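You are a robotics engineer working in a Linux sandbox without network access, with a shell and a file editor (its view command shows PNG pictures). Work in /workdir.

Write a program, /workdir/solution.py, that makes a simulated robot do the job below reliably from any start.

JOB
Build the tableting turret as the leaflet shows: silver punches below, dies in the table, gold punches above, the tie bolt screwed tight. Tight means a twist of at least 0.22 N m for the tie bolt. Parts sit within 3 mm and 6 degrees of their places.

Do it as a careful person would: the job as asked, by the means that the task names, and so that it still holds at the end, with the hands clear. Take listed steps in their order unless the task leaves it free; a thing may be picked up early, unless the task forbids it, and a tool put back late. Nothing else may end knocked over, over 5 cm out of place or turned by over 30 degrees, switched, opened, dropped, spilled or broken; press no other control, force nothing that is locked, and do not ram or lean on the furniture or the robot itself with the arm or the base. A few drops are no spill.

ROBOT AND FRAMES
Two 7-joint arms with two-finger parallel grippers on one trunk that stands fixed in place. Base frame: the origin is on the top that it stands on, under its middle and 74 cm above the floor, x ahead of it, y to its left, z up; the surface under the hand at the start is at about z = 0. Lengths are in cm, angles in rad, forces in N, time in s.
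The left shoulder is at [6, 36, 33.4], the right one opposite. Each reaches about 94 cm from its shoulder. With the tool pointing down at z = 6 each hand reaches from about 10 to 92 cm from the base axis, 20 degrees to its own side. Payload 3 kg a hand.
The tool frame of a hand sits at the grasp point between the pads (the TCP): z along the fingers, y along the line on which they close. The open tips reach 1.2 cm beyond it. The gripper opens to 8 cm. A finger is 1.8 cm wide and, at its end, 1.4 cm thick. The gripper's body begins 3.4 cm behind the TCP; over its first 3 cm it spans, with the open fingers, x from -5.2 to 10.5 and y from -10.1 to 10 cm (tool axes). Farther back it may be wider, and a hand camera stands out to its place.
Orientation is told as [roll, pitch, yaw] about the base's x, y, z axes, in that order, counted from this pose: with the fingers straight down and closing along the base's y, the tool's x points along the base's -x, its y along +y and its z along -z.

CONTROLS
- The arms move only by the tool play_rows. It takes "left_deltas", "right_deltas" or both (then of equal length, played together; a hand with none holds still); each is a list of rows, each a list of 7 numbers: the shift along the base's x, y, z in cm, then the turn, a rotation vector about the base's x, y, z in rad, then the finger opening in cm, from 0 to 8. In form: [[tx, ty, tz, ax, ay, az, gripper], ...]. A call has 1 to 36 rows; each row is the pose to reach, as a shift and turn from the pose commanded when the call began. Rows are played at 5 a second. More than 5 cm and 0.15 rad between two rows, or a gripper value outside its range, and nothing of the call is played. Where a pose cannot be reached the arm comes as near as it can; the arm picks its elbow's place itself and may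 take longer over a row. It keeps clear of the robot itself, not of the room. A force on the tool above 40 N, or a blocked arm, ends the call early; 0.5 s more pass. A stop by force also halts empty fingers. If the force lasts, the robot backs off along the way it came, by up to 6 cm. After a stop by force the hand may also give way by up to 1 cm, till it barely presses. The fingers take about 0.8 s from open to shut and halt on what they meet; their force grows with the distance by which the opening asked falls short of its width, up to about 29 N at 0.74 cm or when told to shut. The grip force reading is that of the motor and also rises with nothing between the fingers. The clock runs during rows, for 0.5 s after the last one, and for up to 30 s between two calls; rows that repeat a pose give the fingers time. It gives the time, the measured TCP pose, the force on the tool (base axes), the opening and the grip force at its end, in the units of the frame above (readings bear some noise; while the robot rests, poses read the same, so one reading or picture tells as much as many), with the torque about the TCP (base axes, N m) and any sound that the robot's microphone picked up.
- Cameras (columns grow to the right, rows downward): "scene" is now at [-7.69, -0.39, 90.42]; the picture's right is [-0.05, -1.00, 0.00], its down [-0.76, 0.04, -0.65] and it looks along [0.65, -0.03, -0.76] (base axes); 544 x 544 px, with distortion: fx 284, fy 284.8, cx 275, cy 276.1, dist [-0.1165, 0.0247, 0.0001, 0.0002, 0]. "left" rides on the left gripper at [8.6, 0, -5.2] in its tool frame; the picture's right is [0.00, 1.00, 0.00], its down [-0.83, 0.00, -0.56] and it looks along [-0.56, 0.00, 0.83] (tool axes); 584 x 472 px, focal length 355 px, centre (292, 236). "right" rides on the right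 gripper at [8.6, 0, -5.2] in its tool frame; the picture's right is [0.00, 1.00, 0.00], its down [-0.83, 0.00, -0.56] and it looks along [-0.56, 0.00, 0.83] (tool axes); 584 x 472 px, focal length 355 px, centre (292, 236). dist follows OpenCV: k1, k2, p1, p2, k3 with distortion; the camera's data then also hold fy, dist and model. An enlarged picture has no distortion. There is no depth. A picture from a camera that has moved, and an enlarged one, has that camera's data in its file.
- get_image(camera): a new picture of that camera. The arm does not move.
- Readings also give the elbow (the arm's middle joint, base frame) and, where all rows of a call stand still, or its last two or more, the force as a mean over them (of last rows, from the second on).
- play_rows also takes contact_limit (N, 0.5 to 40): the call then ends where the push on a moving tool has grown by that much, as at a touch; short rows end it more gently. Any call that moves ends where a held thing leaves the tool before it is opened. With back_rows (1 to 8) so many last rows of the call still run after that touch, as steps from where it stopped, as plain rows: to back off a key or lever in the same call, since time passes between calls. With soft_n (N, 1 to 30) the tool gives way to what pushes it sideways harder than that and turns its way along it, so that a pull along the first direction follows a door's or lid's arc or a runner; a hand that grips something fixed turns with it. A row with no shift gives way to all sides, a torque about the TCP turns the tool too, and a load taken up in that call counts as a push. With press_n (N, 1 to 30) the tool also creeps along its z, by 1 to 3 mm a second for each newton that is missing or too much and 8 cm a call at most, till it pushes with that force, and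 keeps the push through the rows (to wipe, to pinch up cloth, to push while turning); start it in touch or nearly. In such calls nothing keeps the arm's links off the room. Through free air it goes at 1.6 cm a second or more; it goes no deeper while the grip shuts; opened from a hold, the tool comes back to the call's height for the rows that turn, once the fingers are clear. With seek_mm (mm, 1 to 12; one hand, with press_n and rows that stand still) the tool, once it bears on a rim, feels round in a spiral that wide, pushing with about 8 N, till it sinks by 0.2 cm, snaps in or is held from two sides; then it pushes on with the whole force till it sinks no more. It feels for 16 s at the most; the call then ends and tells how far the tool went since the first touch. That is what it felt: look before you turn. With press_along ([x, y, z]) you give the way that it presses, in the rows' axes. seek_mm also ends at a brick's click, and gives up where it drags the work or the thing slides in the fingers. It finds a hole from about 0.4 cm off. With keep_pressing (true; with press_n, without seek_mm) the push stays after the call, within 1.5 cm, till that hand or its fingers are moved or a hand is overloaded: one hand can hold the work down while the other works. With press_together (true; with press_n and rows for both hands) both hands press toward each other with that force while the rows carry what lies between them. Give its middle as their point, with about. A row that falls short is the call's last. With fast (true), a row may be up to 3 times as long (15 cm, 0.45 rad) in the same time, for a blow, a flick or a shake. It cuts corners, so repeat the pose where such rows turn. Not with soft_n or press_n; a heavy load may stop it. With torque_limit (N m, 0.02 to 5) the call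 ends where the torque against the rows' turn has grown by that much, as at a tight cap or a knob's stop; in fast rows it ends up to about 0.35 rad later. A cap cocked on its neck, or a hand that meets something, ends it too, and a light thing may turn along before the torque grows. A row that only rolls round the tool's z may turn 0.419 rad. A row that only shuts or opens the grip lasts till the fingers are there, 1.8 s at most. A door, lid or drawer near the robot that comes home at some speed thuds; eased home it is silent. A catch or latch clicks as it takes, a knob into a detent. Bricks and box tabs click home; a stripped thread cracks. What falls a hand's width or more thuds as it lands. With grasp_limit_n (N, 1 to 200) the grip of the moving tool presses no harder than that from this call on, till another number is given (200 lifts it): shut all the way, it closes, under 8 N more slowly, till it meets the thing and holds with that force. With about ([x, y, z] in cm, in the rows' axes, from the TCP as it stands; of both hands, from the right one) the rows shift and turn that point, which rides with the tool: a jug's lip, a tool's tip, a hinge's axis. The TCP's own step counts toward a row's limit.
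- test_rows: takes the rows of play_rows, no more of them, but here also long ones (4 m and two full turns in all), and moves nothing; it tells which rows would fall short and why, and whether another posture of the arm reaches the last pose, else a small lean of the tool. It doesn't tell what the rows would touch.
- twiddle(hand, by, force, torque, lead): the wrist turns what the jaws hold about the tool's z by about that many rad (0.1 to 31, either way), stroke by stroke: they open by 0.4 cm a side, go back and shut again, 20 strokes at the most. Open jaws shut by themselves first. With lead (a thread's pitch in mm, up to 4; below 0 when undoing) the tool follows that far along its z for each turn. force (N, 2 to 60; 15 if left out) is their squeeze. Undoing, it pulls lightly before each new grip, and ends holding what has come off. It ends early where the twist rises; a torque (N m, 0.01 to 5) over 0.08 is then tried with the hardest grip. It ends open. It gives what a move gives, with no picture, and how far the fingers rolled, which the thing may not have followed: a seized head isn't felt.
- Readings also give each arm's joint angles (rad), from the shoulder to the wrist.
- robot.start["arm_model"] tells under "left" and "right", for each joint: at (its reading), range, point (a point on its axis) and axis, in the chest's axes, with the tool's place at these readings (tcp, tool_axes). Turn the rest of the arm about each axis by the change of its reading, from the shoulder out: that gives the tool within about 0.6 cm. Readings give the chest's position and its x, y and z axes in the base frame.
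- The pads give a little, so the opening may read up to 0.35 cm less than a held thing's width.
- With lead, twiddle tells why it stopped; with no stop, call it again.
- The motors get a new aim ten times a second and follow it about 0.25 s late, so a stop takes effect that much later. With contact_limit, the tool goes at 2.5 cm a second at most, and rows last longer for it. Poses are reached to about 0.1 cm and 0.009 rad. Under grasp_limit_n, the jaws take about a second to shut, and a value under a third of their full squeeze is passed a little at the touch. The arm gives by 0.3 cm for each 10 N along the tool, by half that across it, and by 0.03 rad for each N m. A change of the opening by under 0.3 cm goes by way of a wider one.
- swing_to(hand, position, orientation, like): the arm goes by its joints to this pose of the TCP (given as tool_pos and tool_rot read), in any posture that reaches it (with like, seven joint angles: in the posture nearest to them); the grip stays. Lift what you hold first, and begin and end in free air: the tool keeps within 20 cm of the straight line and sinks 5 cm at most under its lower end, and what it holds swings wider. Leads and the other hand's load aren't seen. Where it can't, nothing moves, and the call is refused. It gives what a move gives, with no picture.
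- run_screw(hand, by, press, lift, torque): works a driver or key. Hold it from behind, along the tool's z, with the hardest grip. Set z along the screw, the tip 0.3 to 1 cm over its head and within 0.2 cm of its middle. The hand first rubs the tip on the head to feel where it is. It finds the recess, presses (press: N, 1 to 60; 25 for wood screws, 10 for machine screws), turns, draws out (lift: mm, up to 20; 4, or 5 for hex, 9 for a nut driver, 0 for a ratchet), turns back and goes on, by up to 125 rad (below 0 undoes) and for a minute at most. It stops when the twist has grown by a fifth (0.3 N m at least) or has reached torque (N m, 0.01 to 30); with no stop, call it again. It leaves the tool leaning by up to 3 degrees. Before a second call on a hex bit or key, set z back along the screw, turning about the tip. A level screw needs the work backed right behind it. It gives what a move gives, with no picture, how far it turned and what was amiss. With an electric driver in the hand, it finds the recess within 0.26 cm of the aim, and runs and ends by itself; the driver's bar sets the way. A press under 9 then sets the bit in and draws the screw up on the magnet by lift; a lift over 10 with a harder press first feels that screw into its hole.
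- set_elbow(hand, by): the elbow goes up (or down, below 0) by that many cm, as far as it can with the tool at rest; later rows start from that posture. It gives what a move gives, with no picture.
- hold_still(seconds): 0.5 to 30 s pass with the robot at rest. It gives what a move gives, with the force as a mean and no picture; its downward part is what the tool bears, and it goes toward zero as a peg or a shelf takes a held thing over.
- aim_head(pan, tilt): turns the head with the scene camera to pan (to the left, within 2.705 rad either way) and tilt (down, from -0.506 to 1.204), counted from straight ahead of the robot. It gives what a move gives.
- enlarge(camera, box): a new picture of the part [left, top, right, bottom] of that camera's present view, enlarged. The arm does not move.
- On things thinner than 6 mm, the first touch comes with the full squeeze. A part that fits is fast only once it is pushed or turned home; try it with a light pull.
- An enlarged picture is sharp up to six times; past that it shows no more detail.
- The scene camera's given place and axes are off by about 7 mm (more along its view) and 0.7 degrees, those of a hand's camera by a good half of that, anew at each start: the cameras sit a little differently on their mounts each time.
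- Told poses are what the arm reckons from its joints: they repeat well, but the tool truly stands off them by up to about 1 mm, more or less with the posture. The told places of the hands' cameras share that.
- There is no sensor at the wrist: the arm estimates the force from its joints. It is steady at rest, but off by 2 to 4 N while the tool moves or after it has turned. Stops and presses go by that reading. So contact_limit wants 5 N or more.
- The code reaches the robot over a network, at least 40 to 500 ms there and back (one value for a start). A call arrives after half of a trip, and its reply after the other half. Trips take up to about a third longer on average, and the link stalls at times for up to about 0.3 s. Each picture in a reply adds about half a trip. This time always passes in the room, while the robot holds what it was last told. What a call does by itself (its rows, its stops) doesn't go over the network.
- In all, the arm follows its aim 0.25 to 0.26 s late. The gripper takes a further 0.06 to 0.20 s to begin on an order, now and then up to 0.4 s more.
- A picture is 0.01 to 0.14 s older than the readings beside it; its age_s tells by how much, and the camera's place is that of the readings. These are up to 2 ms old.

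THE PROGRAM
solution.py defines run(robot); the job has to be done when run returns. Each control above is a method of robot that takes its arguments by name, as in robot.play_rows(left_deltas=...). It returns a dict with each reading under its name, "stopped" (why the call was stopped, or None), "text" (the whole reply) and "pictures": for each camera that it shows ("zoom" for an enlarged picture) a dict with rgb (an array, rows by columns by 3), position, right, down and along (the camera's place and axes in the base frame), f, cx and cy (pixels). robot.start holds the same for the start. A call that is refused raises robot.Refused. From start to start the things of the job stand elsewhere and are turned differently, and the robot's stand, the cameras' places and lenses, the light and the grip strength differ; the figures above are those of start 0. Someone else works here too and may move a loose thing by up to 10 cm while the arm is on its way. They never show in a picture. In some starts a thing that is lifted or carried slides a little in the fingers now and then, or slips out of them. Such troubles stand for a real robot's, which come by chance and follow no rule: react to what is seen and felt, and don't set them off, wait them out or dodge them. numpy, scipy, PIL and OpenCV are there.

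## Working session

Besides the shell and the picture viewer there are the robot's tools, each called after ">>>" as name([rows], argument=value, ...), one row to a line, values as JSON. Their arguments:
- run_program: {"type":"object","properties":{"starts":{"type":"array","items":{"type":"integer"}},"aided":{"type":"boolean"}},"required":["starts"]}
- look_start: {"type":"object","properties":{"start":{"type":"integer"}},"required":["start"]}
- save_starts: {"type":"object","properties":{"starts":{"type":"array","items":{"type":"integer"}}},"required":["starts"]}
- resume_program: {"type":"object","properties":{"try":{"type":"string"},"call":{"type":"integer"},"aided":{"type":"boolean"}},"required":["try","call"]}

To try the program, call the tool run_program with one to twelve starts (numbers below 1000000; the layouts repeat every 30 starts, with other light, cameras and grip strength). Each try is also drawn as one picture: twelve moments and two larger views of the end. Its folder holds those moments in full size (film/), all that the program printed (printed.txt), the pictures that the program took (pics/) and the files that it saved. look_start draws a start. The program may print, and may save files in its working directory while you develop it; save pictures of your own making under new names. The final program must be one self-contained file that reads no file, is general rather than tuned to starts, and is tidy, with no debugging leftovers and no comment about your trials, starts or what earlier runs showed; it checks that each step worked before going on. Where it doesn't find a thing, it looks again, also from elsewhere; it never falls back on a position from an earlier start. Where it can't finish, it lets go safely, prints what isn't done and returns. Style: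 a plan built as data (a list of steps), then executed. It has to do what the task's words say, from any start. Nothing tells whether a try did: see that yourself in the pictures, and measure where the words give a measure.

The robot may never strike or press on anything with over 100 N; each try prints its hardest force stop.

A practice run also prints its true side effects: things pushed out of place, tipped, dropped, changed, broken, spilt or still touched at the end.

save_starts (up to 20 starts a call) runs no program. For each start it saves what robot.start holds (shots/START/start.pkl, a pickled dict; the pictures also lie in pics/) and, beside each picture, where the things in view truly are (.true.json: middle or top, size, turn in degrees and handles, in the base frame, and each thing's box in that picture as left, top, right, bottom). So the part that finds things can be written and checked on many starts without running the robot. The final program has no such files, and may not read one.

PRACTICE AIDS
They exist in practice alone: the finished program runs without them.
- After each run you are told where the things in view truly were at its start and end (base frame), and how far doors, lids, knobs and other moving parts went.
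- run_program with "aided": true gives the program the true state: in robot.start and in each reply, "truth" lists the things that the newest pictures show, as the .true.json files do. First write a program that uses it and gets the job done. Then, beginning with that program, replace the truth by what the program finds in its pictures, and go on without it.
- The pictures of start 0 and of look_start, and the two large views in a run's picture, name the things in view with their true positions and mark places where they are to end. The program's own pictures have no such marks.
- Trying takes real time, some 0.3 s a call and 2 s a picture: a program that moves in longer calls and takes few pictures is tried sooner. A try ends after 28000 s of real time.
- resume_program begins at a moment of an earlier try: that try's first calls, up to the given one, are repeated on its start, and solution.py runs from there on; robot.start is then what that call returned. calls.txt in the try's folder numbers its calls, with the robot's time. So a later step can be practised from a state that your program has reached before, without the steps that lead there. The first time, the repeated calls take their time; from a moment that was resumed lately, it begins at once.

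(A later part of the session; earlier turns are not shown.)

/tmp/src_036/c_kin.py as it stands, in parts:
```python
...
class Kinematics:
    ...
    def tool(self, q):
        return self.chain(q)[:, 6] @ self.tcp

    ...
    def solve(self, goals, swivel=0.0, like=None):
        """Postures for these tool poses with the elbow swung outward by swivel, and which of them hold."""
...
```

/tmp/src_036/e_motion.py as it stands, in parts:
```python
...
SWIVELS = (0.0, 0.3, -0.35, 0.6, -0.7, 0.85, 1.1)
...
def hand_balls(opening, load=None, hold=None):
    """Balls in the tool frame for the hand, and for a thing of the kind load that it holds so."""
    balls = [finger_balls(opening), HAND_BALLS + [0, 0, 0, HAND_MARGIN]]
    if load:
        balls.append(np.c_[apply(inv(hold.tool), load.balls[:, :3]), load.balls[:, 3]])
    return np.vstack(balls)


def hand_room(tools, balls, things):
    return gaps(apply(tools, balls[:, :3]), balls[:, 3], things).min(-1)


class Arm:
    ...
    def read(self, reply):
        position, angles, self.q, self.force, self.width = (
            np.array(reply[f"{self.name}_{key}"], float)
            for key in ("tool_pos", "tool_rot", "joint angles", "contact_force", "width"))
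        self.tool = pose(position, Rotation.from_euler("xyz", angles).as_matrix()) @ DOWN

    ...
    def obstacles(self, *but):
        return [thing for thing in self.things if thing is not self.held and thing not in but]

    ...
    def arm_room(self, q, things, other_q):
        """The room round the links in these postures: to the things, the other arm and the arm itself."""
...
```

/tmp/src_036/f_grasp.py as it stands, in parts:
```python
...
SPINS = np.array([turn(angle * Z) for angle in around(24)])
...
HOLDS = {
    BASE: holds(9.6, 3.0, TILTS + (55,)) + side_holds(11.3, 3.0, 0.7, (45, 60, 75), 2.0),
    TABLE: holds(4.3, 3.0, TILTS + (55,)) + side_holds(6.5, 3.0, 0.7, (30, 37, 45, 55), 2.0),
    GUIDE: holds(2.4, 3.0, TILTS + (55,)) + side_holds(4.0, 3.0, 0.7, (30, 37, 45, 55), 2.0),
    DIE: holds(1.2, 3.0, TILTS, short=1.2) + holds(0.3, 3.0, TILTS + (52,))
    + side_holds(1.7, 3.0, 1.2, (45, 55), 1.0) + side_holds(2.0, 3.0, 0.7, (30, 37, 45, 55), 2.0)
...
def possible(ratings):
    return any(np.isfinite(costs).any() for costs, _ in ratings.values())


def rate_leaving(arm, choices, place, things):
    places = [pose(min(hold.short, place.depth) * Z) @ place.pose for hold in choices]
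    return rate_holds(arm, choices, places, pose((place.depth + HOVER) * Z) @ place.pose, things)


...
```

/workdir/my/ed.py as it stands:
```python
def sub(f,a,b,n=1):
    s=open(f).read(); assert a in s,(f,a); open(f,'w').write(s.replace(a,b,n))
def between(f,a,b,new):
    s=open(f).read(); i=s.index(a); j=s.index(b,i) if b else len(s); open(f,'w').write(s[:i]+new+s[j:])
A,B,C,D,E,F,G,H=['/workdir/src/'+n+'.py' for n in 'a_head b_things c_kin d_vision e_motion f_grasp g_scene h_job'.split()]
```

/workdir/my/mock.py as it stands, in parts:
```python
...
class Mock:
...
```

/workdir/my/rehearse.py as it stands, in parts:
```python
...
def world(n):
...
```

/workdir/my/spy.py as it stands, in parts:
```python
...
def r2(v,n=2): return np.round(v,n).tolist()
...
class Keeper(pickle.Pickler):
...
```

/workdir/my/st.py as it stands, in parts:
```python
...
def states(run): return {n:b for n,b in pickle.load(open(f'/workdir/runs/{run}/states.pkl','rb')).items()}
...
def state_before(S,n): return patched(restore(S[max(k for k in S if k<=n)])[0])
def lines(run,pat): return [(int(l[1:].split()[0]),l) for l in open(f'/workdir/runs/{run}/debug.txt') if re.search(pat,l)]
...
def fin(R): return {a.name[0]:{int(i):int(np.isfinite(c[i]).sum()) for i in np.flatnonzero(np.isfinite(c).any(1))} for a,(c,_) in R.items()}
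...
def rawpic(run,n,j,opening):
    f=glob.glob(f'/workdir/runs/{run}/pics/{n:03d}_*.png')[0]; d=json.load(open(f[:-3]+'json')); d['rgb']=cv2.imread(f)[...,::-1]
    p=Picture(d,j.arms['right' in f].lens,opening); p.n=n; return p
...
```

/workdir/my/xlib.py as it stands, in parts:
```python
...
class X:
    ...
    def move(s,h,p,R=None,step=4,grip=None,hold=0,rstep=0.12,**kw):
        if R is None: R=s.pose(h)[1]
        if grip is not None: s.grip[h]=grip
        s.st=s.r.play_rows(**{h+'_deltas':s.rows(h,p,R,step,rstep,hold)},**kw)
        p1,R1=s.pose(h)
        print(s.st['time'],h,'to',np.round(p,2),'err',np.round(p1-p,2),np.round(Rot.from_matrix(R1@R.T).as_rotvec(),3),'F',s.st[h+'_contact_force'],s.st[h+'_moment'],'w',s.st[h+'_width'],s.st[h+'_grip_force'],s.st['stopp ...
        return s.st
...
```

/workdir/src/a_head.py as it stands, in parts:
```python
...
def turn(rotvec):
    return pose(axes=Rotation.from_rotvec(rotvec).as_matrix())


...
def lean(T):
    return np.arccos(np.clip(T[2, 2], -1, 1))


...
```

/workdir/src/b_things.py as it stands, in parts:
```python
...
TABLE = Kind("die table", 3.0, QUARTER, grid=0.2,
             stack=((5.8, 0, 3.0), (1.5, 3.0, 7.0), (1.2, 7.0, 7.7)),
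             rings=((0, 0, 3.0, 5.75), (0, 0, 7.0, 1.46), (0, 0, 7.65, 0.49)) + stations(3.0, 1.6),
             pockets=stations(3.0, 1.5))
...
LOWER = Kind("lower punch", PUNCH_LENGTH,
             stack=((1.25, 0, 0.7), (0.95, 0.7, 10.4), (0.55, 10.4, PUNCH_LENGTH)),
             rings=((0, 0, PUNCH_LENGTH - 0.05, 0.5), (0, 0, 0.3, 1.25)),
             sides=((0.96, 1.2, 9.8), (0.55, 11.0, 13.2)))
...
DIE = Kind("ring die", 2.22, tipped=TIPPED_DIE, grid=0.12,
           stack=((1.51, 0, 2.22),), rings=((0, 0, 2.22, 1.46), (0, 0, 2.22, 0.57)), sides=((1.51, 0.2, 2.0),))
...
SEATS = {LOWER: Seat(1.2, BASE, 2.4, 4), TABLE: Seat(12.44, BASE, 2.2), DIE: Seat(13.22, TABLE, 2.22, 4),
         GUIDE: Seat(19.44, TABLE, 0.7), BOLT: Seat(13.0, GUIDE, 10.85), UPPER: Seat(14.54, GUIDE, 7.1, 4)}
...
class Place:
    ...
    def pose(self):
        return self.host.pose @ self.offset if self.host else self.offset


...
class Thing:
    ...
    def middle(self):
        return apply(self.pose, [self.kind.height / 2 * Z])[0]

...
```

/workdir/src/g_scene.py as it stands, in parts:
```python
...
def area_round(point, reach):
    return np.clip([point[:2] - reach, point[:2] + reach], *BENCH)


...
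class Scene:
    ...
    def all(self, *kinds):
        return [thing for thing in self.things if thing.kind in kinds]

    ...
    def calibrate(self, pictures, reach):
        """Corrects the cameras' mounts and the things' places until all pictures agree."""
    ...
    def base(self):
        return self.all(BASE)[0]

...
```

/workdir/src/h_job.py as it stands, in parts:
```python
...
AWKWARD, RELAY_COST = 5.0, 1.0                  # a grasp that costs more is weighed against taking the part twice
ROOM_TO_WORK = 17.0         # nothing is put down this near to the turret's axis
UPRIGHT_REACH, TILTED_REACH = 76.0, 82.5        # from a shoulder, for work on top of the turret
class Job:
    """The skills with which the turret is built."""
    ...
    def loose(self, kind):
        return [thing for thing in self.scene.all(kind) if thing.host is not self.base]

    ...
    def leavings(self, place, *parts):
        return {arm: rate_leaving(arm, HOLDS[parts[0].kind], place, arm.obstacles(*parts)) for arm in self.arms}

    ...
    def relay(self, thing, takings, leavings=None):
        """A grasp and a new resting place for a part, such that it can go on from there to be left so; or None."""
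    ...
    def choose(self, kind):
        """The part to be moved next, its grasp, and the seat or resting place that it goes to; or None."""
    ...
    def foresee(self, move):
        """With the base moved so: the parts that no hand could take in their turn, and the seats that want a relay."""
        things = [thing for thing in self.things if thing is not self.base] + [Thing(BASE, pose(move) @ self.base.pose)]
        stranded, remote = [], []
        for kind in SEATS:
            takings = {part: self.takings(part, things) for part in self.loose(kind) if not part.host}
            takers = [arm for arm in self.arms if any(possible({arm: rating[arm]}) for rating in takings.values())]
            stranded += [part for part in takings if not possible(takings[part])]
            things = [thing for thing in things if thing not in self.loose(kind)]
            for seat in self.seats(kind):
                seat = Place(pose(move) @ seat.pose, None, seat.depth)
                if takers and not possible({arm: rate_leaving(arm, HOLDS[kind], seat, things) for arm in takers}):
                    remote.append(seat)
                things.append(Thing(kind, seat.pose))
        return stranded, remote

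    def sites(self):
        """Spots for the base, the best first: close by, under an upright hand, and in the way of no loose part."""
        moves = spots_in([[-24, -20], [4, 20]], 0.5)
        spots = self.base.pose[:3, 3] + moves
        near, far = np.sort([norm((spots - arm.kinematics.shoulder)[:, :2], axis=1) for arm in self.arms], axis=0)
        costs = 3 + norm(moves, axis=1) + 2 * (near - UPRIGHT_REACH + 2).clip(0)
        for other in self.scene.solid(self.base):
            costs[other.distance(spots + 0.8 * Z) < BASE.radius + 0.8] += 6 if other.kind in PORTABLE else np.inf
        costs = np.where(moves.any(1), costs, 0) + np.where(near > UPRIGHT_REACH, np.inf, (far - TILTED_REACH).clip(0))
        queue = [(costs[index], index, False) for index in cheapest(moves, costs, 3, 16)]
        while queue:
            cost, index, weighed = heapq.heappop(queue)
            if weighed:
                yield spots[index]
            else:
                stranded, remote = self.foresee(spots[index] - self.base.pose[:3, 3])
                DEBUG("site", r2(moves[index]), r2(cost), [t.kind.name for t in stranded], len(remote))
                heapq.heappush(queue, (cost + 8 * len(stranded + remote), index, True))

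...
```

View /workdir/my/m.png

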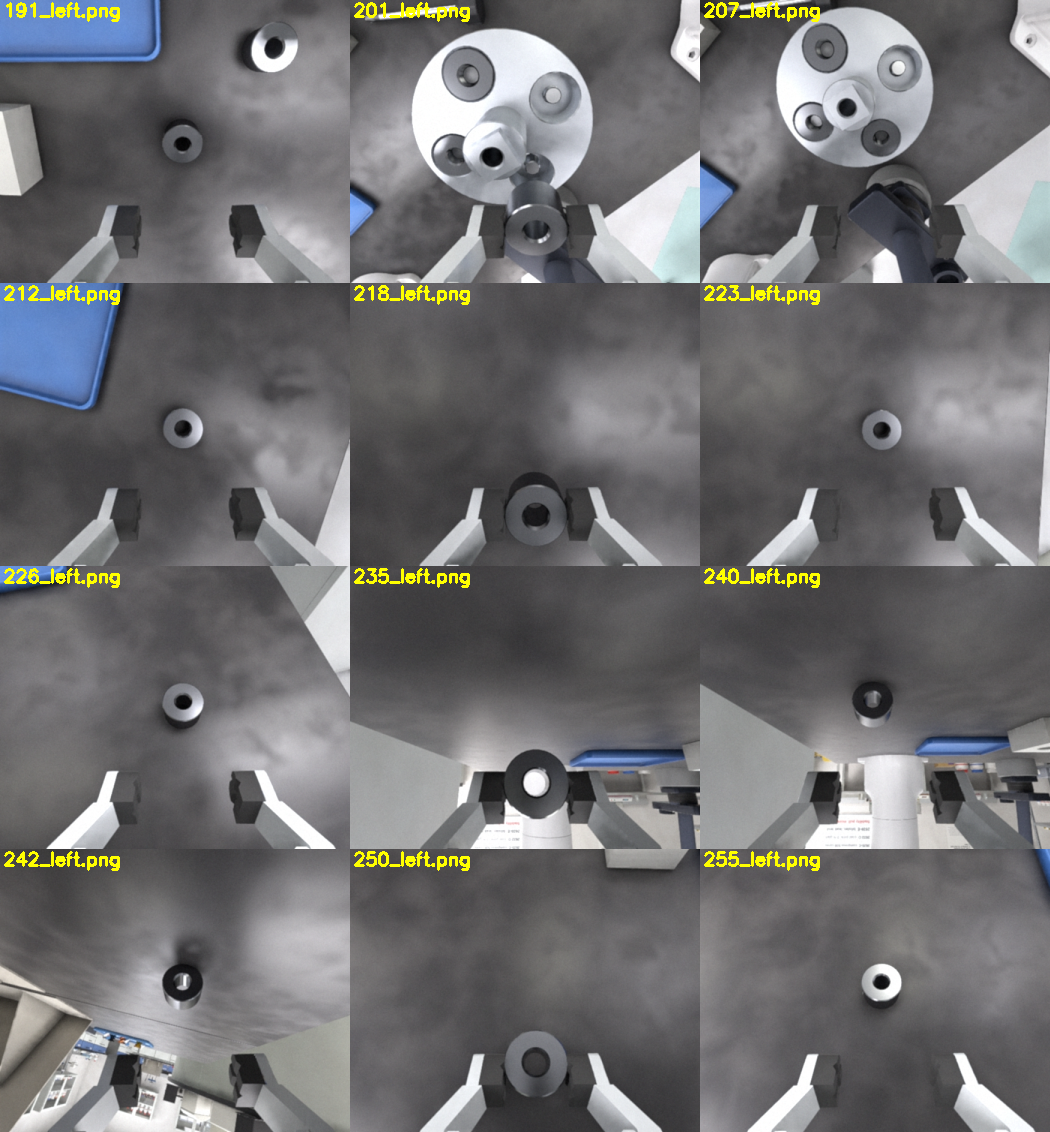

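```bash
cd /workdir; export OMP_NUM_THREADS=1 OPENBLAS_NUM_THREADS=1; grep -E "STEP fit ring|take ring|put " runs/035_start77/debug.txt | cut -c1-150; cat > my/t30.py <<'E'
exec(open('/workdir/my/st.py').read())
DEBUG=lambda *a:None
S=states('035_start77'); n=lines('035_start77','STEP fit ring die 1')[0][0]; j=state_before(S,n)
seats=j.seats(DIE); print([r2(s.pose[:3,3],1) for s in seats],[r2(d.middle,1) for d in j.scene.all(DIE)])
last=min(seats,key=lambda s:s.pose[1,3]); dies=sorted(j.scene.all(DIE),key=lambda d:d.middle[1])
for d,s in zip(dies,[s for s in seats if s is not last]): d.pose,d.place=s.pose,s
d=dies[-1]
print(fin(j.leavings(last,d)),{a.name:r2(c.min(1),1) for a,(c,_) in j.leavings(last,d).items()})
for s in seats: print(r2(s.pose[:3,3],1),{a.name:r2(c.min(),1) for a,(c,_) in j.leavings(s,*dies).items()})
if __name__=='__main__':
  for k in range(5):
    t0=time.time(); t,g,p=j.choose(DIE)
    print(r2(t.middle,1),t.upright,'->',r2(p.pose[:3,3],1),round(np.degrees(lean(p.pose))),g.arm.name,r2(g.cost),r2(g.hold.tool[2,3]),round(180-np.degrees(lean(g.hold.tool))),g.hold.cost,round(time.time()-t0))
    if p.host: break
    t.pose=p.pose; g.arm.q=g.posture
E
python my/t30.py
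```

```text
[49 142s cpu191]    put [19.9, -9.7, 1.2] cost 0.35
[63 171s cpu198]    put [15.3, -12.5, 1.2] cost 0.53
[78 201s cpu205]    put [17.0, -5.1, 1.2] cost 0.4
[93 228s cpu210]    put [12.5, -7.9, 1.2] cost 0.66
[114 269s cpu218]    put [16.2, -8.8, 12.4] cost 0.32
[127 293s cpu223] STEP fit ring die 1 of 4 
[127 293s cpu228] take ring die [45.0, 5.0, 1.1] left cost 1.2 w 3.0 tilt 0
[134 310s cpu228]    put [19.9, -9.7, 13.2] cost 0.83
[142 328s cpu229] STEP fit ring die 2 of 4 
[142 328s cpu233] take ring die [53.2, 28.3, 1.1] left cost 3.99 w 3.0 tilt 0
[149 343s cpu234]    put [15.3, -12.5, 13.2] cost 3.57
[159 359s cpu236] STEP fit ring die 3 of 4 
[159 359s cpu239] take ring die [37.7, 34.1, 1.1] left cost 2.32 w 3.0 tilt 15
[166 375s cpu240]    put [17.1, -5.1, 13.2] cost 1.16
[174 388s cpu241] STEP fit ring die 4 of 4 
[174 388s cpu243] take ring die [31.2, 39.8, 1.1] left cost 4.39 w 3.0 tilt 15
[181 402s cpu243]    put [12.6, -7.8, 13.2] cost 2.23
[209 461s cpu254]    put [16.2, -8.8, 19.4] cost 0.7
[228 502s cpu264]    put [44.2, -46.0, 0.4] cost 1.58
[265 598s cpu298]    put [16.3, -8.6, 13.0] cost 0.71
[297 795s cpu312]    put [19.9, -9.5, 14.5] cost 0.53
[311 826s cpu319]    put [17.0, -5.0, 14.5] cost 0.6
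[328 869s cpu325]    put [15.3, -12.4, 14.5] cost 0.77
[344 900s cpu329]    put [12.4, -8.0, 14.5] cost 0.88
[[19.9, -9.7, 13.2], [15.3, -12.5, 13.2], [17.1, -5.1, 13.2], [12.5, -7.9, 13.2]] [[53.2, 28.3, 1.1], [45.0, 5.0, 1.1], [37.7, 34.1, 1.1], [31.2, 39.8, 1.1]]
{'l': {0: 2}, 'r': {}} {'left': [2.9, inf, inf, inf, inf, inf, inf, inf, inf, inf, inf, inf, inf, inf, inf, inf, inf, inf, inf, inf, inf, inf, inf, inf], 'right': [inf, inf, inf, inf, inf, inf, inf, inf, inf, inf, inf, inf, inf, inf, inf, inf, inf, inf, inf, inf, inf, inf, inf, inf]}
[19.9, -9.7, 13.2] {'left': 0.5, 'right': 0.5}
[15.3, -12.5, 13.2] {'left': 2.9, 'right': inf}
[17.1, -5.1, 13.2] {'left': 0.7, 'right': 0.4}
[12.5, -7.9, 13.2] {'left': 1.1, 'right': 1.6}
[31.2, 39.8, 1.1] True -> [49.0, 40.0, 0.0] 0 left 6.99 2.69 30 0.6806784082777885 3
[49.0, 40.0, 1.1] True -> [15.3, -12.5, 13.2] 0 left 3.79 2.4 0 0.0 1
```

```bash
cd /workdir; export OMP_NUM_THREADS=1 OPENBLAS_NUM_THREADS=1; cat src/c_kin.py; cat > my/t31.py <<'E'
__name__='x'; exec(open('/workdir/my/t30.py').read())
for a in j.arms:
  for hi in (0,1,4):
    h=HOLDS[DIE][hi]; things=a.obstacles(d)
    for k,sp in enumerate(SPINS):
        T=pose(h.short*Z)@last.pose@sp@h.tool; path=np.array([T@pose(-7*Z),T,pose(4*Z)@T])
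        rooms={t.kind.name:hand_room(path,hand_balls(h.opening),[t]).min() for t in things if t.kind is not DIE and t.kind is not LOWER}
        if rooms['die table']<-0.15: continue
        w=min(rooms,key=rooms.get); out=[]
        for sw in SWIVELS:
            q,ok=a.kinematics.solve(path,sw)
            out.append('x' if not ok.all() else f"{a.arm_room(q,things,a.other.waiting).min():.1f}/{a.arm_room(q,[],a.other.waiting).min():.1f}")
        print(a.name,hi,k,w,r2(rooms[w]),'x',r2(T[:3,0],1),*out)
E
python my/t31.py
cat > my/margins.py <<'E'
import sys; args=sys.argv[1:]; sys.argv=['x']; exec(open('/workdir/my/rehearse.py').read())
DEBUG=lambda *a:None
for n in map(int,args):
    j=Job(Spy(Mock(n))); s=j.scene; s.things+=world(n); b=s.base.pose[0,3]; s.zone=area_round(np.array([76 if b>50 else 25,0]),np.array([36,60]))
    t0=time.time(); site=next(j.sites()); t0=time.time()-t0; move=site-j.base.pose[:3,3]; j.base.pose=pose(move)@j.base.pose
    things=list(j.things); out=[]
    for kind in SEATS:
        things=[t for t in things if t not in j.loose(kind)]; row=[]
        for seat in j.seats(kind):
            C=[rate_leaving(a,HOLDS[kind],seat,things)[0] for a in j.arms]
            row.append((min(c.min() for c in C),sum(np.isfinite(c).sum() for c in C))); things.append(Thing(kind,seat.pose))
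        out.append(f"{kind.name[:5]} {max(r[0] for r in row):.1f}/{min(r[1] for r in row)}")
    print(n,r2(site[:2],1),r2(move[:2],1),*out,round(t0),sep='  ',flush=True)
E
(python my/margins.py $(seq 0 14) > /tmp/mg0.txt 2>&1 &  python my/margins.py $(seq 15 29) > /tmp/mg1.txt 2>&1; wait); cat /tmp/mg0.txt /tmp/mg1.txt
```

```text
# ---------------------------------------------------------------- the arm's geometry

# Balls (link, x, y, z, radius) that fill the right arm at zero joint angles, from its shoulder.
ARM_BALLS = np.array([
    (0, 0, -7, 0, 6), (0, 0, -3, -7, 6), (0, 0, 0, -14, 5.7),
    (1, 0, 7, 0, 6), (1, 0, 3, 7, 6), (1, 0, 0, 13, 5.8), (1, 0, 0, 17.5, 5.7),
    (2, 0, 0, 22, 5.7), (2, 3.5, 2.5, 27, 6.2), (2, 8.25, 6, 31.6, 5.5), (2, 8.25, 2, 31.6, 5.7),
    (3, 8.25, -6, 31.6, 5.5), (3, 8.25, -2, 31.6, 5.7), (3, 3.5, -2.5, 36.5, 6.2), (3, 0, 0, 42, 5.7),
    (4, 0, 0, 46.5, 5.7), (4, 0, 2.5, 51, 5.2), (4, 0, 6.5, 56, 4), (4, 0, 8, 61, 4),
    (4, 0, 8.5, 66, 4.4), (4, 0, 8, 70, 5), (4, 0, 4, 70, 5),
    (5, 0, 0, 70, 5), (5, -4.5, 0, 69, 5.5), (5, -8.8, 0, 66.2, 4.8), (5, -8.8, 0, 71, 4.8)])
STRETCHED, FOLDED = 0.56, 2.94      # within these angles the elbow neither flips nor shuts
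OUTER = 8                   # the balls from this one on stand clear of the arm's own pedestal

# Balls (x, y, z, radius) in the tool frame: the gripper's body, the box on its back, its camera, the flange.
HAND_BALLS = np.array(
    [(x, y, -4.4, 1.0) for x in (-1.0, 1.0) for y in np.linspace(-9.2, 9.2, 15)]
    + [(0, y, z, 2.25) for z in (-6.7, -9.4) for y in np.linspace(-8.1, 8.1, 9)] + [(0, 0, -8.2, 3.0)]
    + [(-4.3, y, z, 1.15) for y in (-0.8, 0.8) for z in (-5.8, -7.9)]
    + [(4.3, 0, -8.8, 1.0), (6.3, 0, -7.9, 1.0), (9.05, 0, -6.6, 2.0)]
    + [(0, 0, -13, 4.7), (0, 0, -17, 4.7), (0, -3.6, -12.6, 3.8), (0, 3.6, -12.6, 3.8)]
    + [(x, y, -13, 2.0) for x in (-1.0, 1.0) for y in (-6.8, 6.8)])


def finger_balls(opening):
    """Balls that fill both fingers at this opening."""
    one = ([(x, y, z, 0.35) for x in (-0.55, 0.55) for y in (0.35, 1.05) for z in (0.85, 0.1, -0.65)]
           + [(x, y, z, 0.6) for x in (-0.45, 0.45) for y, z in ((1.4, -1.6), (2.0, -2.7))])
    return np.array([(x, side * (y + opening / 2), z, r) for x, y, z, r in one for side in (-1, 1)])


class Kinematics:
    """Forward and inverse kinematics of one arm, for many postures at once."""

    def __init__(self, model, chest):
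        self.at = np.array(model["at"])
        self.low, self.high = np.array(model["range"]).T + [[0.05], [-0.05]]
        self.low[3], self.high[3] = STRETCHED, FOLDED
        self.axis = unit(np.array(model["axis"]))
        self.point = np.array(model["point"]) + chest
        self.shoulder = self.point[0]
        self.side = np.sign(self.shoulder[1])
        axes = Rotation.from_matrix(np.array(model["tool_axes"]).T).as_matrix()
        self.tcp = pose(np.array(model["tcp"]) + chest, axes)
        self.skew = np.cross(np.eye(3), self.axis[:, None])
        self.link = ARM_BALLS[:, 0].astype(int)
        upright = ARM_BALLS[:, 1:4] * [1, -self.side, 1] + self.shoulder
        self.centres = apply(inv(self.chain(np.zeros((1, 7)))[0, self.link]), upright[:, None])

    def chain(self, q):
        """How each link has moved since the model's readings: postures x 7 x 4 x 4."""
        angle = (q - self.at)[..., None, None]
        R = np.eye(3) + np.sin(angle) * self.skew + (1 - np.cos(angle)) * (self.skew @ self.skew)
        T = np.zeros(R.shape[:2] + (4, 4))
        T[..., :3, :3], T[..., 3, 3] = R, 1
        T[..., :3, 3] = self.point - (R @ self.point[..., None])[..., 0]
        for i in range(1, 7):
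            T[:, i] = T[:, i - 1] @ T[:, i]
        return T

    def tool(self, q):
        return self.chain(q)[:, 6] @ self.tcp

    def balls(self, q):
        return apply(self.chain(q)[:, self.link], self.centres)[:, :, 0]

    def swivel(self, q):
        return np.arcsin(np.clip(-self.side * self.chain(q[None])[0, 3, 2, :3] @ self.axis[3], -1, 1))

    def strain(self, q):
        """A cost for postures near the ends of the joints' ranges, twisted, or turned to the robot's back."""
        ends = np.exp((self.low - q) / 0.15) + np.exp((q - self.high) / 0.15)
        return ends.sum(-1) + 0.1 * np.abs(q[..., 4]) + 2 * (np.abs(q[..., 0]) - 1.8).clip(0)

    def solve(self, goals, swivel=0.0, like=None):
        """Postures for these tool poses with the elbow swung outward by swivel, and which of them hold."""
        goals = np.asarray(goals).reshape(-1, 4, 4)
        swivel = np.broadcast_to(swivel, len(goals))
        if like is None:
            q = np.tile([0, 0.2, 0, 1.9, 0, 1.0, 0], (len(goals), 1))
            way = goals[:, :3, 3] - 20 * goals[:, :3, 2] - self.shoulder
            q[:, 0] = np.arctan2(way[:, 1], way[:, 0]) * self.axis[0, 2]
        else:
            q = np.array(np.broadcast_to(like, (len(goals), 7)))
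        busy = np.arange(len(goals))
        for _ in range(30):
            T = self.chain(q[busy])
            tool = T[:, 6] @ self.tcp
            axes = (T[:, :6, :3, :3] @ self.axis[:6, :, None])[..., 0]
            arms = tool[:, None, :3, 3] - apply(T[:, :6], self.point[:6, None])[:, :, 0]
            miss = np.hstack([(goals[busy, :3, 3] - tool[:, :3, 3]) / 30, goals[busy, :3, 2] - tool[:, :3, 2],
                              (-self.side * np.sin(swivel[busy]) - axes[:, 3, 2])[:, None]])
            tip = np.cross(axes, axes[:, 3:4])[..., 2:] * (np.arange(6) < 3)[:, None]
            J = np.concatenate([np.cross(axes, arms) / 30, np.cross(axes, tool[:, None, :3, 2]), tip], axis=2)
            step = np.linalg.solve(J @ J.transpose(0, 2, 1) + 3e-4 * np.eye(6), J @ miss[..., None])[..., 0]
            step /= np.maximum(1, np.abs(step).max(axis=1, keepdims=True) / 0.4)
            q[busy, :6] = np.clip(q[busy, :6] + step, self.low[:6], self.high[:6])
            busy = busy[norm(miss, axis=1) > 5e-4]
            if not len(busy):
                break
        T = self.chain(q)
        have, want = (T[:, 6] @ self.tcp)[:, :3, 0], goals[:, :3, 0]
        roll = np.arctan2((np.cross(have, want) * (T[:, 6, :3, :3] @ self.axis[6])).sum(1), (have * want).sum(1))
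        middle = (self.low[6] + self.high[6]) / 2
        q[:, 6] = middle + wrap(q[:, 6] + roll - middle)
        ok = (q[:, 6] > self.low[6]) & (q[:, 6] < self.high[6])
        ok[busy] = False
        return q, ok


[[19.9, -9.7, 13.2], [15.3, -12.5, 13.2], [17.1, -5.1, 13.2], [12.5, -7.9, 13.2]] [[53.2, 28.3, 1.1], [45.0, 5.0, 1.1], [37.7, 34.1, 1.1], [31.2, 39.8, 1.1]]
{'l': {0: 2}, 'r': {}} {'left': [2.9, inf, inf, inf, inf, inf, inf, inf, inf, inf, inf, inf, inf, inf, inf, inf, inf, inf, inf, inf, inf, inf, inf, inf], 'right': [inf, inf, inf, inf, inf, inf, inf, inf, inf, inf, inf, inf, inf, inf, inf, inf, inf, inf, inf, inf, inf, inf, inf, inf]}
[19.9, -9.7, 13.2] {'left': 0.5, 'right': 0.5}
[15.3, -12.5, 13.2] {'left': 2.9, 'right': inf}
[17.1, -5.1, 13.2] {'left': 0.7, 'right': 0.4}
[12.5, -7.9, 13.2] {'left': 1.1, 'right': 1.6}
left 0 0 die table 0.18 x [-0.2, -1.0, 0.0] -3.8/-3.8 -3.8/-3.8 x -3.8/-3.8 x -3.8/-3.8 -3.8/-3.8
left 0 1 die table 0.18 x [0.0, -1.0, 0.0] -3.1/-3.1 -3.1/-3.1 x -3.1/-3.1 x -3.1/-3.1 -3.1/-3.1
left 0 2 die table 0.18 x [0.3, -1.0, -0.0] -1.9/-1.9 -1.9/-1.9 x -1.9/-1.9 x -1.9/-1.9 -1.9/-1.9
left 0 3 die table -0.11 x [0.5, -0.9, -0.0] -1.7/-1.7 -1.7/-1.7 x -1.7/-1.7 x -1.7/-1.7 -1.7/-1.7
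left 0 9 die table -0.11 x [0.9, 0.5, -0.0] -0.3/-0.3 -0.3/-0.3 x -0.3/-0.3 x -0.3/-0.3 -0.3/-0.3
left 0 10 die table 0.18 x [0.7, 0.7, -0.0] 0.1/0.1 0.1/0.1 x 0.1/0.1 x 0.1/0.1 0.1/0.1
left 0 11 die table 0.18 x [0.5, 0.9, -0.0] -0.1/-0.1 -0.1/-0.1 x -0.1/-0.1 x -0.1/-0.1 -0.1/-0.1
left 0 12 die table 0.18 x [0.2, 1.0, -0.0] -0.1/-0.1 -0.1/-0.1 x -0.1/-0.1 x -0.1/-0.1 -0.1/-0.1
left 0 13 die table 0.18 x [-0.0, 1.0, -0.0] 0.1/0.1 0.1/0.1 x 0.1/0.1 x 0.1/0.1 0.1/0.1
left 0 14 die table 0.18 x [-0.3, 1.0, 0.0] -0.0/-0.0 -0.0/-0.0 x -0.0/-0.0 x -0.0/-0.0 -0.0/-0.0
left 0 15 die table -0.11 x [-0.5, 0.9, 0.0] -1.7/-1.7 -1.7/-1.7 x -1.7/-1.7 x -1.7/-1.7 -1.7/-1.7
left 0 21 die table -0.11 x [-0.9, -0.5, 0.0] -1.7/-1.7 x x x x x -1.7/-1.7
left 0 22 die table 0.18 x [-0.7, -0.7, 0.0] x x x -3.0/-3.0 x -3.0/-3.0 -3.0/-3.0
left 0 23 die table 0.18 x [-0.5, -0.9, 0.0] x -3.8/-3.8 x -3.8/-3.8 x -3.8/-3.8 -3.8/-3.8
left 1 9 die table 0.09 x [0.8, 0.5, 0.3] -3.6/-3.6 -3.6/-3.6 x -3.6/-3.6 x -3.6/-3.6 -3.6/-3.6
left 1 10 die table 0.26 x [0.7, 0.7, 0.3] -3.9/-3.9 -3.9/-3.9 -5.6/-3.9 -3.9/-3.9 x -3.9/-3.9 -3.9/-3.9
left 1 11 die table 0.26 x [0.5, 0.8, 0.3] -4.9/-4.9 -4.9/-4.9 -4.9/-4.9 -4.9/-4.9 -9.1/-4.9 -4.9/-4.9 -4.9/-4.9
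left 1 12 die table 0.26 x [0.2, 0.9, 0.3] -4.9/-4.9 -4.9/-4.9 -4.9/-4.9 -4.9/-4.9 -8.3/-4.9 -4.9/-4.9 -4.9/-4.9
left 1 13 die table 0.26 x [-0.0, 1.0, 0.3] -4.1/-4.1 -4.1/-4.1 -4.1/-4.1 -4.1/-4.1 -7.4/-4.1 -4.1/-4.1 -4.1/-4.1
left 1 14 die table 0.26 x [-0.3, 0.9, 0.3] -3.4/-3.4 -3.4/-3.4 -3.4/-3.4 -3.4/-3.4 -7.2/-3.4 -3.4/-3.4 -3.4/-3.4
left 1 15 die table 0.09 x [-0.5, 0.8, 0.3] -4.4/-4.4 -4.4/-4.4 -4.4/-4.4 -4.4/-4.4 -6.9/-4.4 -4.4/-4.4 -4.4/-4.4
left 4 0 die table 0.26 x [-0.2, -0.9, -0.3] -6.1/-6.1 -6.1/-6.1 x -6.1/-6.1 x -6.1/-6.1 -6.1/-6.1
left 4 1 die table 0.26 x [0.0, -1.0, -0.3] -4.9/-4.9 -4.9/-4.9 -4.9/-4.9 -4.9/-4.9 x -4.9/-4.9 -4.9/-4.9
left 4 2 die table 0.26 x [0.3, -0.9, -0.3] -3.4/-3.4 -3.4/-3.4 -3.4/-3.4 -3.4/-3.4 -7.2/-3.4 -3.4/-3.4 -3.4/-3.4
left 4 3 die table 0.09 x [0.5, -0.8, -0.3] -4.4/-4.4 -4.4/-4.4 -4.4/-4.4 -4.4/-4.4 -6.9/-4.4 -4.4/-4.4 -4.4/-4.4
left 4 21 die table 0.09 x [-0.8, -0.5, -0.3] x x x x x -3.6/-3.6 -3.6/-3.6
left 4 22 die table 0.26 x [-0.7, -0.7, -0.3] x x x -4.7/-4.7 x -4.7/-4.7 -4.7/-4.7
left 4 23 die table 0.26 x [-0.5, -0.8, -0.3] x -6.0/-6.0 x -6.0/-6.0 x -6.0/-6.0 -6.0/-6.0
right 0 0 die table 0.18 x [-0.2, -1.0, 0.0] x x x x x x x
right 0 1 die table 0.18 x [0.0, -1.0, 0.0] x x x x x x x
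right 0 2 die table 0.18 x [0.3, -1.0, -0.0] x x x x x x x
right 0 3 die table -0.11 x [0.5, -0.9, -0.0] x x x x x x x
right 0 9 die table -0.11 x [0.9, 0.5, -0.0] x x x x x x x
right 0 10 die table 0.18 x [0.7, 0.7, -0.0] x x x x x x x
right 0 11 die table 0.18 x [0.5, 0.9, -0.0] x x x x x x x
right 0 12 die table 0.18 x [0.2, 1.0, -0.0] x x x x x x x
right 0 13 die table 0.18 x [-0.0, 1.0, -0.0] x x x x x x x
right 0 14 die table 0.18 x [-0.3, 1.0, 0.0] x x x x x x x
right 0 15 die table -0.11 x [-0.5, 0.9, 0.0] x x x x x x x
right 0 21 die table -0.11 x [-0.9, -0.5, 0.0] x x x x x x x
right 0 22 die table 0.18 x [-0.7, -0.7, 0.0] x x x x x x x
right 0 23 die table 0.18 x [-0.5, -0.9, 0.0] x x x x x x x
right 1 9 die table 0.09 x [0.8, 0.5, 0.3] x x x x x x x
right 1 10 die table 0.26 x [0.7, 0.7, 0.3] x x x x x x x
right 1 11 die table 0.26 x [0.5, 0.8, 0.3] x x x x x x x
right 1 12 die table 0.26 x [0.2, 0.9, 0.3] x x x x x x x
right 1 13 die table 0.26 x [-0.0, 1.0, 0.3] x x x x x x x
right 1 14 die table 0.26 x [-0.3, 0.9, 0.3] x x x x x x x
right 1 15 die table 0.09 x [-0.5, 0.8, 0.3] x x x x x x x
right 4 0 die table 0.26 x [-0.2, -0.9, -0.3] x x x x x x x
right 4 1 die table 0.26 x [0.0, -1.0, -0.3] x x x x x x x
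right 4 2 die table 0.26 x [0.3, -0.9, -0.3] x x x x x x x
right 4 3 die table 0.09 x [0.5, -0.8, -0.3] x x x x x x x
right 4 21 die table 0.09 x [-0.8, -0.5, -0.3] x x x x x x x
right 4 22 die table 0.26 x [-0.7, -0.7, -0.3] x x x x x x x
right 4 23 die table 0.26 x [-0.5, -0.8, -0.3] x x x x x x x
0  [72.0, -2.5]  [-6.0, -3.0]  lower 0.1/127  die t 0.1/328  ring  0.6/20  punch 0.1/319  tie b 0.1/425  upper 0.1/75  9
1  [25.5, 3.0]  [0.0, 0.0]  lower 0.2/176  die t 0.0/436  ring  0.6/60  punch 0.1/447  tie b 0.1/620  upper 0.2/177  8
2  [72.9, -4.1]  [-4.5, -3.0]  lower 0.1/108  die t 0.1/317  ring  0.6/10  punch 0.1/308  tie b 0.1/423  upper 0.1/67  4
3  [74.4, -4.5]  [-11.5, -3.5]  lower 0.1/103  die t 0.1/303  ring  0.6/10  punch 0.1/268  tie b 0.1/402  upper 0.2/59  6
4  [72.5, -3.5]  [-2.0, -0.5]  lower 0.1/107  die t 0.1/322  ring  0.6/10  punch 0.1/311  tie b 0.1/417  upper 0.1/71  4
5  [72.8, -4.4]  [-6.0, -3.5]  lower 0.1/135  die t 0.1/318  ring  0.6/12  punch 0.1/306  tie b 0.1/415  upper 0.1/64  5
6  [72.6, -4.0]  [-3.0, -1.5]  lower 0.1/109  die t 0.1/317  ring  0.6/10  punch 0.1/308  tie b 0.1/426  upper 0.1/70  5
7  [72.3, 2.9]  [-4.0, 3.0]  lower 0.1/117  die t 0.1/319  ring  0.5/12  punch 0.1/311  tie b 0.1/430  upper 0.1/74  5
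8  [72.1, -2.8]  [-3.5, -2.5]  lower 0.1/130  die t 0.1/320  ring  0.5/12  punch 0.1/312  tie b 0.1/437  upper 0.1/74  6
9  [73.5, -5.5]  [-9.0, -4.0]  lower 0.1/117  die t 0.0/304  ring  0.5/14  punch 0.1/275  tie b 0.1/406  upper 0.1/62  4
10  [24.8, -7.4]  [0.0, 0.0]  lower 0.1/161  die t 0.0/414  ring  0.6/36  punch 0.1/415  tie b 0.1/590  upper 0.1/170  58
11  [72.4, -0.5]  [-9.5, -5.5]  lower 0.1/123  die t 0.1/320  ring  0.7/20  punch 0.1/313  tie b 0.1/424  upper 0.1/74  27
12  [72.2, -3.0]  [-4.0, -1.5]  lower 0.1/124  die t 0.1/320  ring  0.6/10  punch 0.1/313  tie b 0.1/436  upper 0.1/72  4
13  [26.0, -2.9]  [0.0, 0.0]  lower 0.2/186  die t 0.0/445  ring  0.6/63  punch 0.1/458  tie b 0.1/633  upper 0.2/178  9
14  [19.0, -4.0]  [0.0, -3.0]  lower 0.2/139  die t 0.0/369  ring  1.0/31  punch 0.1/370  tie b 0.1/512  upper 0.2/139  32
15  [73.3, -5.2]  [-5.0, -2.0]  lower 0.1/104  die t 0.1/313  ring  0.6/10  punch 0.1/283  tie b 0.1/407  upper 0.2/64  5
16  [72.3, 3.4]  [-3.5, 1.5]  lower 0.1/144  die t 0.1/322  ring  0.5/19  punch 0.1/313  tie b 0.1/423  upper 0.1/108  4
17  [15.2, -5.9]  [-1.0, 3.0]  lower 0.4/108  die t 0.1/285  ring  1.3/6  punch 0.1/286  tie b 0.1/404  upper 0.3/95  36
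18  [71.7, 2.1]  [-4.5, 2.0]  lower 0.1/131  die t 0.0/327  ring  0.6/22  punch 0.1/323  tie b 0.1/432  upper 0.1/72  5
19  [25.9, 4.8]  [0.0, 0.0]  lower 0.2/173  die t 0.0/434  ring  0.6/57  punch 0.1/446  tie b 0.1/635  upper 0.1/172  10
20  [74.0, -6.7]  [-12.5, -5.5]  lower 0.1/102  die t 0.1/279  ring  0.6/10  punch 0.1/273  tie b 0.1/402  upper 0.1/59  7
21  [74.3, -6.3]  [-2.5, -5.0]  lower 0.1/100  die t 0.0/276  ring  0.6/10  punch 0.1/269  tie b 0.1/391  upper 0.2/57  5
22  [73.7, -5.8]  [-9.0, -3.0]  lower 0.1/106  die t 0.1/302  ring  0.6/10  punch 0.1/275  tie b 0.1/404  upper 0.2/59  5
23  [72.5, -3.5]  [-2.0, -0.5]  lower 0.1/107  die t 0.1/324  ring  0.6/10  punch 0.1/311  tie b 0.1/417  upper 0.1/71  4
24  [24.7, 2.8]  [0.0, 0.0]  lower 0.2/168  die t 0.0/435  ring  0.6/59  punch 0.1/442  tie b 0.1/605  upper 0.2/172  10
25  [72.5, -3.5]  [-2.0, -0.5]  lower 0.1/107  die t 0.1/322  ring  0.6/10  punch 0.1/311  tie b 0.1/417  upper 0.1/71  5
26  [26.2, 1.8]  [0.0, 0.0]  lower 0.2/187  die t 0.0/451  ring  0.6/63  punch 0.1/454  tie b 0.1/627  upper 0.2/177  40
27  [72.5, -3.5]  [-2.0, -0.5]  lower 0.1/107  die t 0.1/322  ring  0.6/10  punch 0.1/311  tie b 0.1/417  upper 0.1/71  5
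28  [74.6, 7.4]  [-4.0, 5.0]  lower 0.1/99  die t 0.1/274  ring  0.6/10  punch 0.1/261  tie b 0.1/380  upper 0.2/57  8
29  [75.3, -10.3]  [-5.5, -9.0]  lower 0.1/85  die t 0.1/261  ring  0.5/12  punch 0.1/252  tie b 0.1/364  upper 0.1/54  5
```

```bash
cd /workdir; export OMP_NUM_THREADS=1 OPENBLAS_NUM_THREADS=1; rm -rf /tmp/src_042; cp -r src /tmp/src_042; python - <<'E'
exec(open('my/ed.py').read())
sub(H,'''        """With the base moved so: the parts that no hand could take in their turn, and the seats that want a relay."""''',
'''        """With the base moved so: the parts that no hand could take in their turn, and a cost for hard seats."""''')
sub(H,"        stranded, remote = [], []\n","        stranded, hardship = [], 0\n")
sub(H,'''                if takers and not possible({arm: rate_leaving(arm, HOLDS[kind], seat, things) for arm in takers}):
                    remote.append(seat)
''','''                costs = {arm: rate_leaving(arm, HOLDS[kind], seat, things)[0].min() for arm in self.arms}
                wants_relay = bool(takers) and all(np.isinf(costs[arm]) for arm in takers)
                hardship += wants_relay + np.clip(min(costs.values()) - CRAMPED, 0, 3)
''')
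sub(H,"        return stranded, remote\n","        return stranded, hardship\n")
sub(H,"stranded, remote = self.foresee(","stranded, hardship = self.foresee(")
sub(H,"[t.kind.name for t in stranded], len(remote))","[t.kind.name for t in stranded], r2(hardship))")
sub(H,"cost + 8 * len(stranded + remote)","cost + 8 * (len(stranded) + hardship)")
sub(H,"ROOM_TO_WORK = 17.0 ","CRAMPED = 0.8               # a seat that costs more leaves the arm little room to spare\nROOM_TO_WORK = 17.0 ")
E
sed -i 's/^DEBUG=lambda \*a:None/DEBUG=lambda *a:print("      ",*a)/' my/margins.py
nohup python my/margins.py 17 14 10 26 1 13 19 24 11 0 > /tmp/mg0.txt 2>&1 &
cat > my/mk105.py <<'E'
exec(open('/workdir/my/st.py').read())
DEBUG=lambda *a:print(*a)
S=states('035_start75'); print(lines('035_start75','STEP')[:12])
j=state_before(S,lines('035_start75','STEP bring')[0][0]); s=j.scene
print([(t.kind.name,r2(t.middle,1)) for t in j.things])
for a in j.arms:
    d=json.load(open(f'/workdir/runs/042_start105/pics/000_{a.name}.json')); a.lens.f=d['f']; a.lens.error=np.zeros(7)
P=[rawpic('042_start105',n,j,8) for n in (6,9,13,19,23,25,28,30,33,35,39,42,44,47,49,51)]
s.calibrate(P,2.0); s.calibrate(P,0.45)
j.base.pose=pose((73.5,-5.2,0))@turn(np.radians(92)*Z); j.site=j.base.pose[:3,3].copy()
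for t,seat in zip(s.all(LOWER),j.seats(LOWER)): t.pose,t.place=seat.pose,seat
t=s.all(TABLE)[0]; t.pose=pose((79.5,-17,0)); s.lost=[t]
f=io.BytesIO(); Keeper(f).dump((j,'fit the die table')); pickle.dump({185:zlib.compress(f.getvalue())},open('/workdir/my/s105.pkl','wb'))
for n in (220,222):
    p=rawpic('042_start105',n,j,4.4); print(n,r2(p.eye+26*p.pose[:3,2]))
E
python my/mk105.py; sed -n '178,188p' runs/042_start105/calls.txt; grep -lE "FAULT drop (die table|punch guide)|(die table|punch guide) slipped" runs/*/debug.txt | while read f; do echo $f; grep -E "found (die table|punch guide)|(die table|punch guide) could not" $f | cut -c1-170; done
```

```text
[(0, '[0 0s cpu1] STEP free the hands \n'), (0, '[0 0s cpu1] STEP find the parts \n'), (40, '[40 89s cpu142] STEP bring the turret base within reach \n'), (51, '[51 134s cpu152] STEP lay out the parts within reach \n'), (51, '[51 134s cpu160] STEP fit lower punch 1 of 4 \n'), (66, '[66 166s cpu166] STEP fit lower punch 2 of 4 \n'), (81, '[81 192s cpu173] STEP fit lower punch 3 of 4 \n'), (97, '[97 222s cpu178] STEP fit lower punch 4 of 4 \n'), (111, '[111 246s cpu182] STEP check the lower punches \n'), (115, '[115 252s cpu184] STEP fit the die table \n'), (130, '[130 276s cpu187] STEP check the die table over the punches \n'), (135, '[135 284s cpu189] STEP fit ring die 1 of 4 \n')]
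[('head pole', [0.0, 0.0, 2.5]), ('arm pedestal', [6.0, 36.0, 19.5]), ('arm pedestal', [6.0, -36.0, 19.5]), ('lower punch block', [61.1, -25.2, 1.5]), ('lower punch', [62.3, -33.3, 7.5]), ('lower punch', [61.5, -27.9, 7.5]), ('lower punch', [60.7, -22.4, 7.5]), ('lower punch', [60.0, -17.0, 7.5]), ('upper punch block', [58.6, 17.1, 2.7]), ('upper punch', [54.7, 6.9, 7.5]), ('upper punch', [56.6, 12.0, 7.5]), ('upper punch', [58.6, 17.2, 7.5]), ('upper punch', [60.6, 22.3, 7.5]), ('leaflet', [48.9, -3.0, 0.0]), ('what the leaflet hides', [48.9, -3.0, 0.0]), ('turret base', [78.4, -3.2, 6.6]), ('die table', [79.9, -19.2, 3.9]), ('punch guide', [78.9, 15.8, 2.2]), ('tray', [74.7, -35.6, 0.5]), ('ring die', [52.2, -28.1, 1.1]), ('ring die', [61.9, -50.1, 1.1]), ('ring die', [78.1, -47.8, 1.1]), ('ring die', [51.5, -37.6, 1.1]), ('tie bolt', [60.4, -5.2, 1.2])]
calibrated 73 [[0.3, -0.35, -0.47, 0.26, -0.6, 0.43, -0.06], [0.29, -0.35, -0.77, -0.38, -0.31, 0.21, -0.15]]
calibrated 110 [[0.29, -0.34, -0.45, 0.3, -0.58, 0.45, -0.14], [0.3, -0.3, -0.78, -0.26, -0.32, 0.22, -0.21]]
220 [79.5, -17.33, 3.87]
222 [79.46, -17.1, 3.83]
178 546.3 s swing_to
179 546.7 s get_image
180 548.5 s play_rows
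181 550.9 s play_rows
182 552.5 s play_rows
183 553.9 s play_rows
184 555.7 s swing_to
185 557.3 s play_rows
186 559.5 s swing_to
187 559.8 s get_image
188 564.7 s swing_to
runs/028_start39/debug.txt
[130 289s cpu155]    found die table [75.73, -16.57, 4.49] lean 6.44 False ('off', [-0.07, 0.03, -0.01], 'tilt', 6, 'yaw', np.float64(-0.1))
runs/030_start84/debug.txt
[280 574s cpu285]    found punch guide [23.56, -17.48, 2.2] lean 0.0 False ('off', [0.06, -0.08, 0.0], 'tilt', 0, 'yaw', np.float64(0.4))
runs/031_start50/debug.txt
[157 345s cpu177]    found die table [50.07, -45.65, 3.85] lean 0.0 False ('off', [-0.03, 0.05, -0.05], 'tilt', 0, 'yaw', np.float64(-0.1))
runs/031_start52/debug.txt
[140 322s cpu204]    found die table [77.16, -19.08, 3.85] lean 0.0 False ('off', [0.06, -0.08, -0.05], 'tilt', 0, 'yaw', np.float64(-0.4))
[152 352s cpu218]    found die table [67.83, -21.59, 3.85] lean 0.0 False ('off', [0.13, -0.09, -0.05], 'tilt', 0, 'yaw', np.float64(0.2))
runs/031_start62/debug.txt
[230 513s cpu260]    found punch guide [87.67, 18.25, 2.2] lean 0.0 False ('off', [0.07, -0.05, 0.0], 'tilt', 0, 'yaw', np.float64(-0.2))
runs/040_start31/debug.txt
[177 461s cpu242]    found die table [18.73, 18.52, 3.85] lean 0.0 False ('off', [-0.17, 0.12, -0.05], 'tilt', 0, 'yaw', np.float64(-0.2))
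runs/040_start34/debug.txt
[233 535s cpu178]    found punch guide [86.01, 10.57, 2.2] lean 0.0 False ('off', [0.01, -0.13, 0.0], 'tilt', 0, 'yaw', np.float64(-0.0))
[245 565s cpu184]    found punch guide [88.84, 4.27, 2.2] lean 0.0 False ('off', [0.04, -0.13, 0.0], 'tilt', 0, 'yaw', np.float64(-0.1))
```

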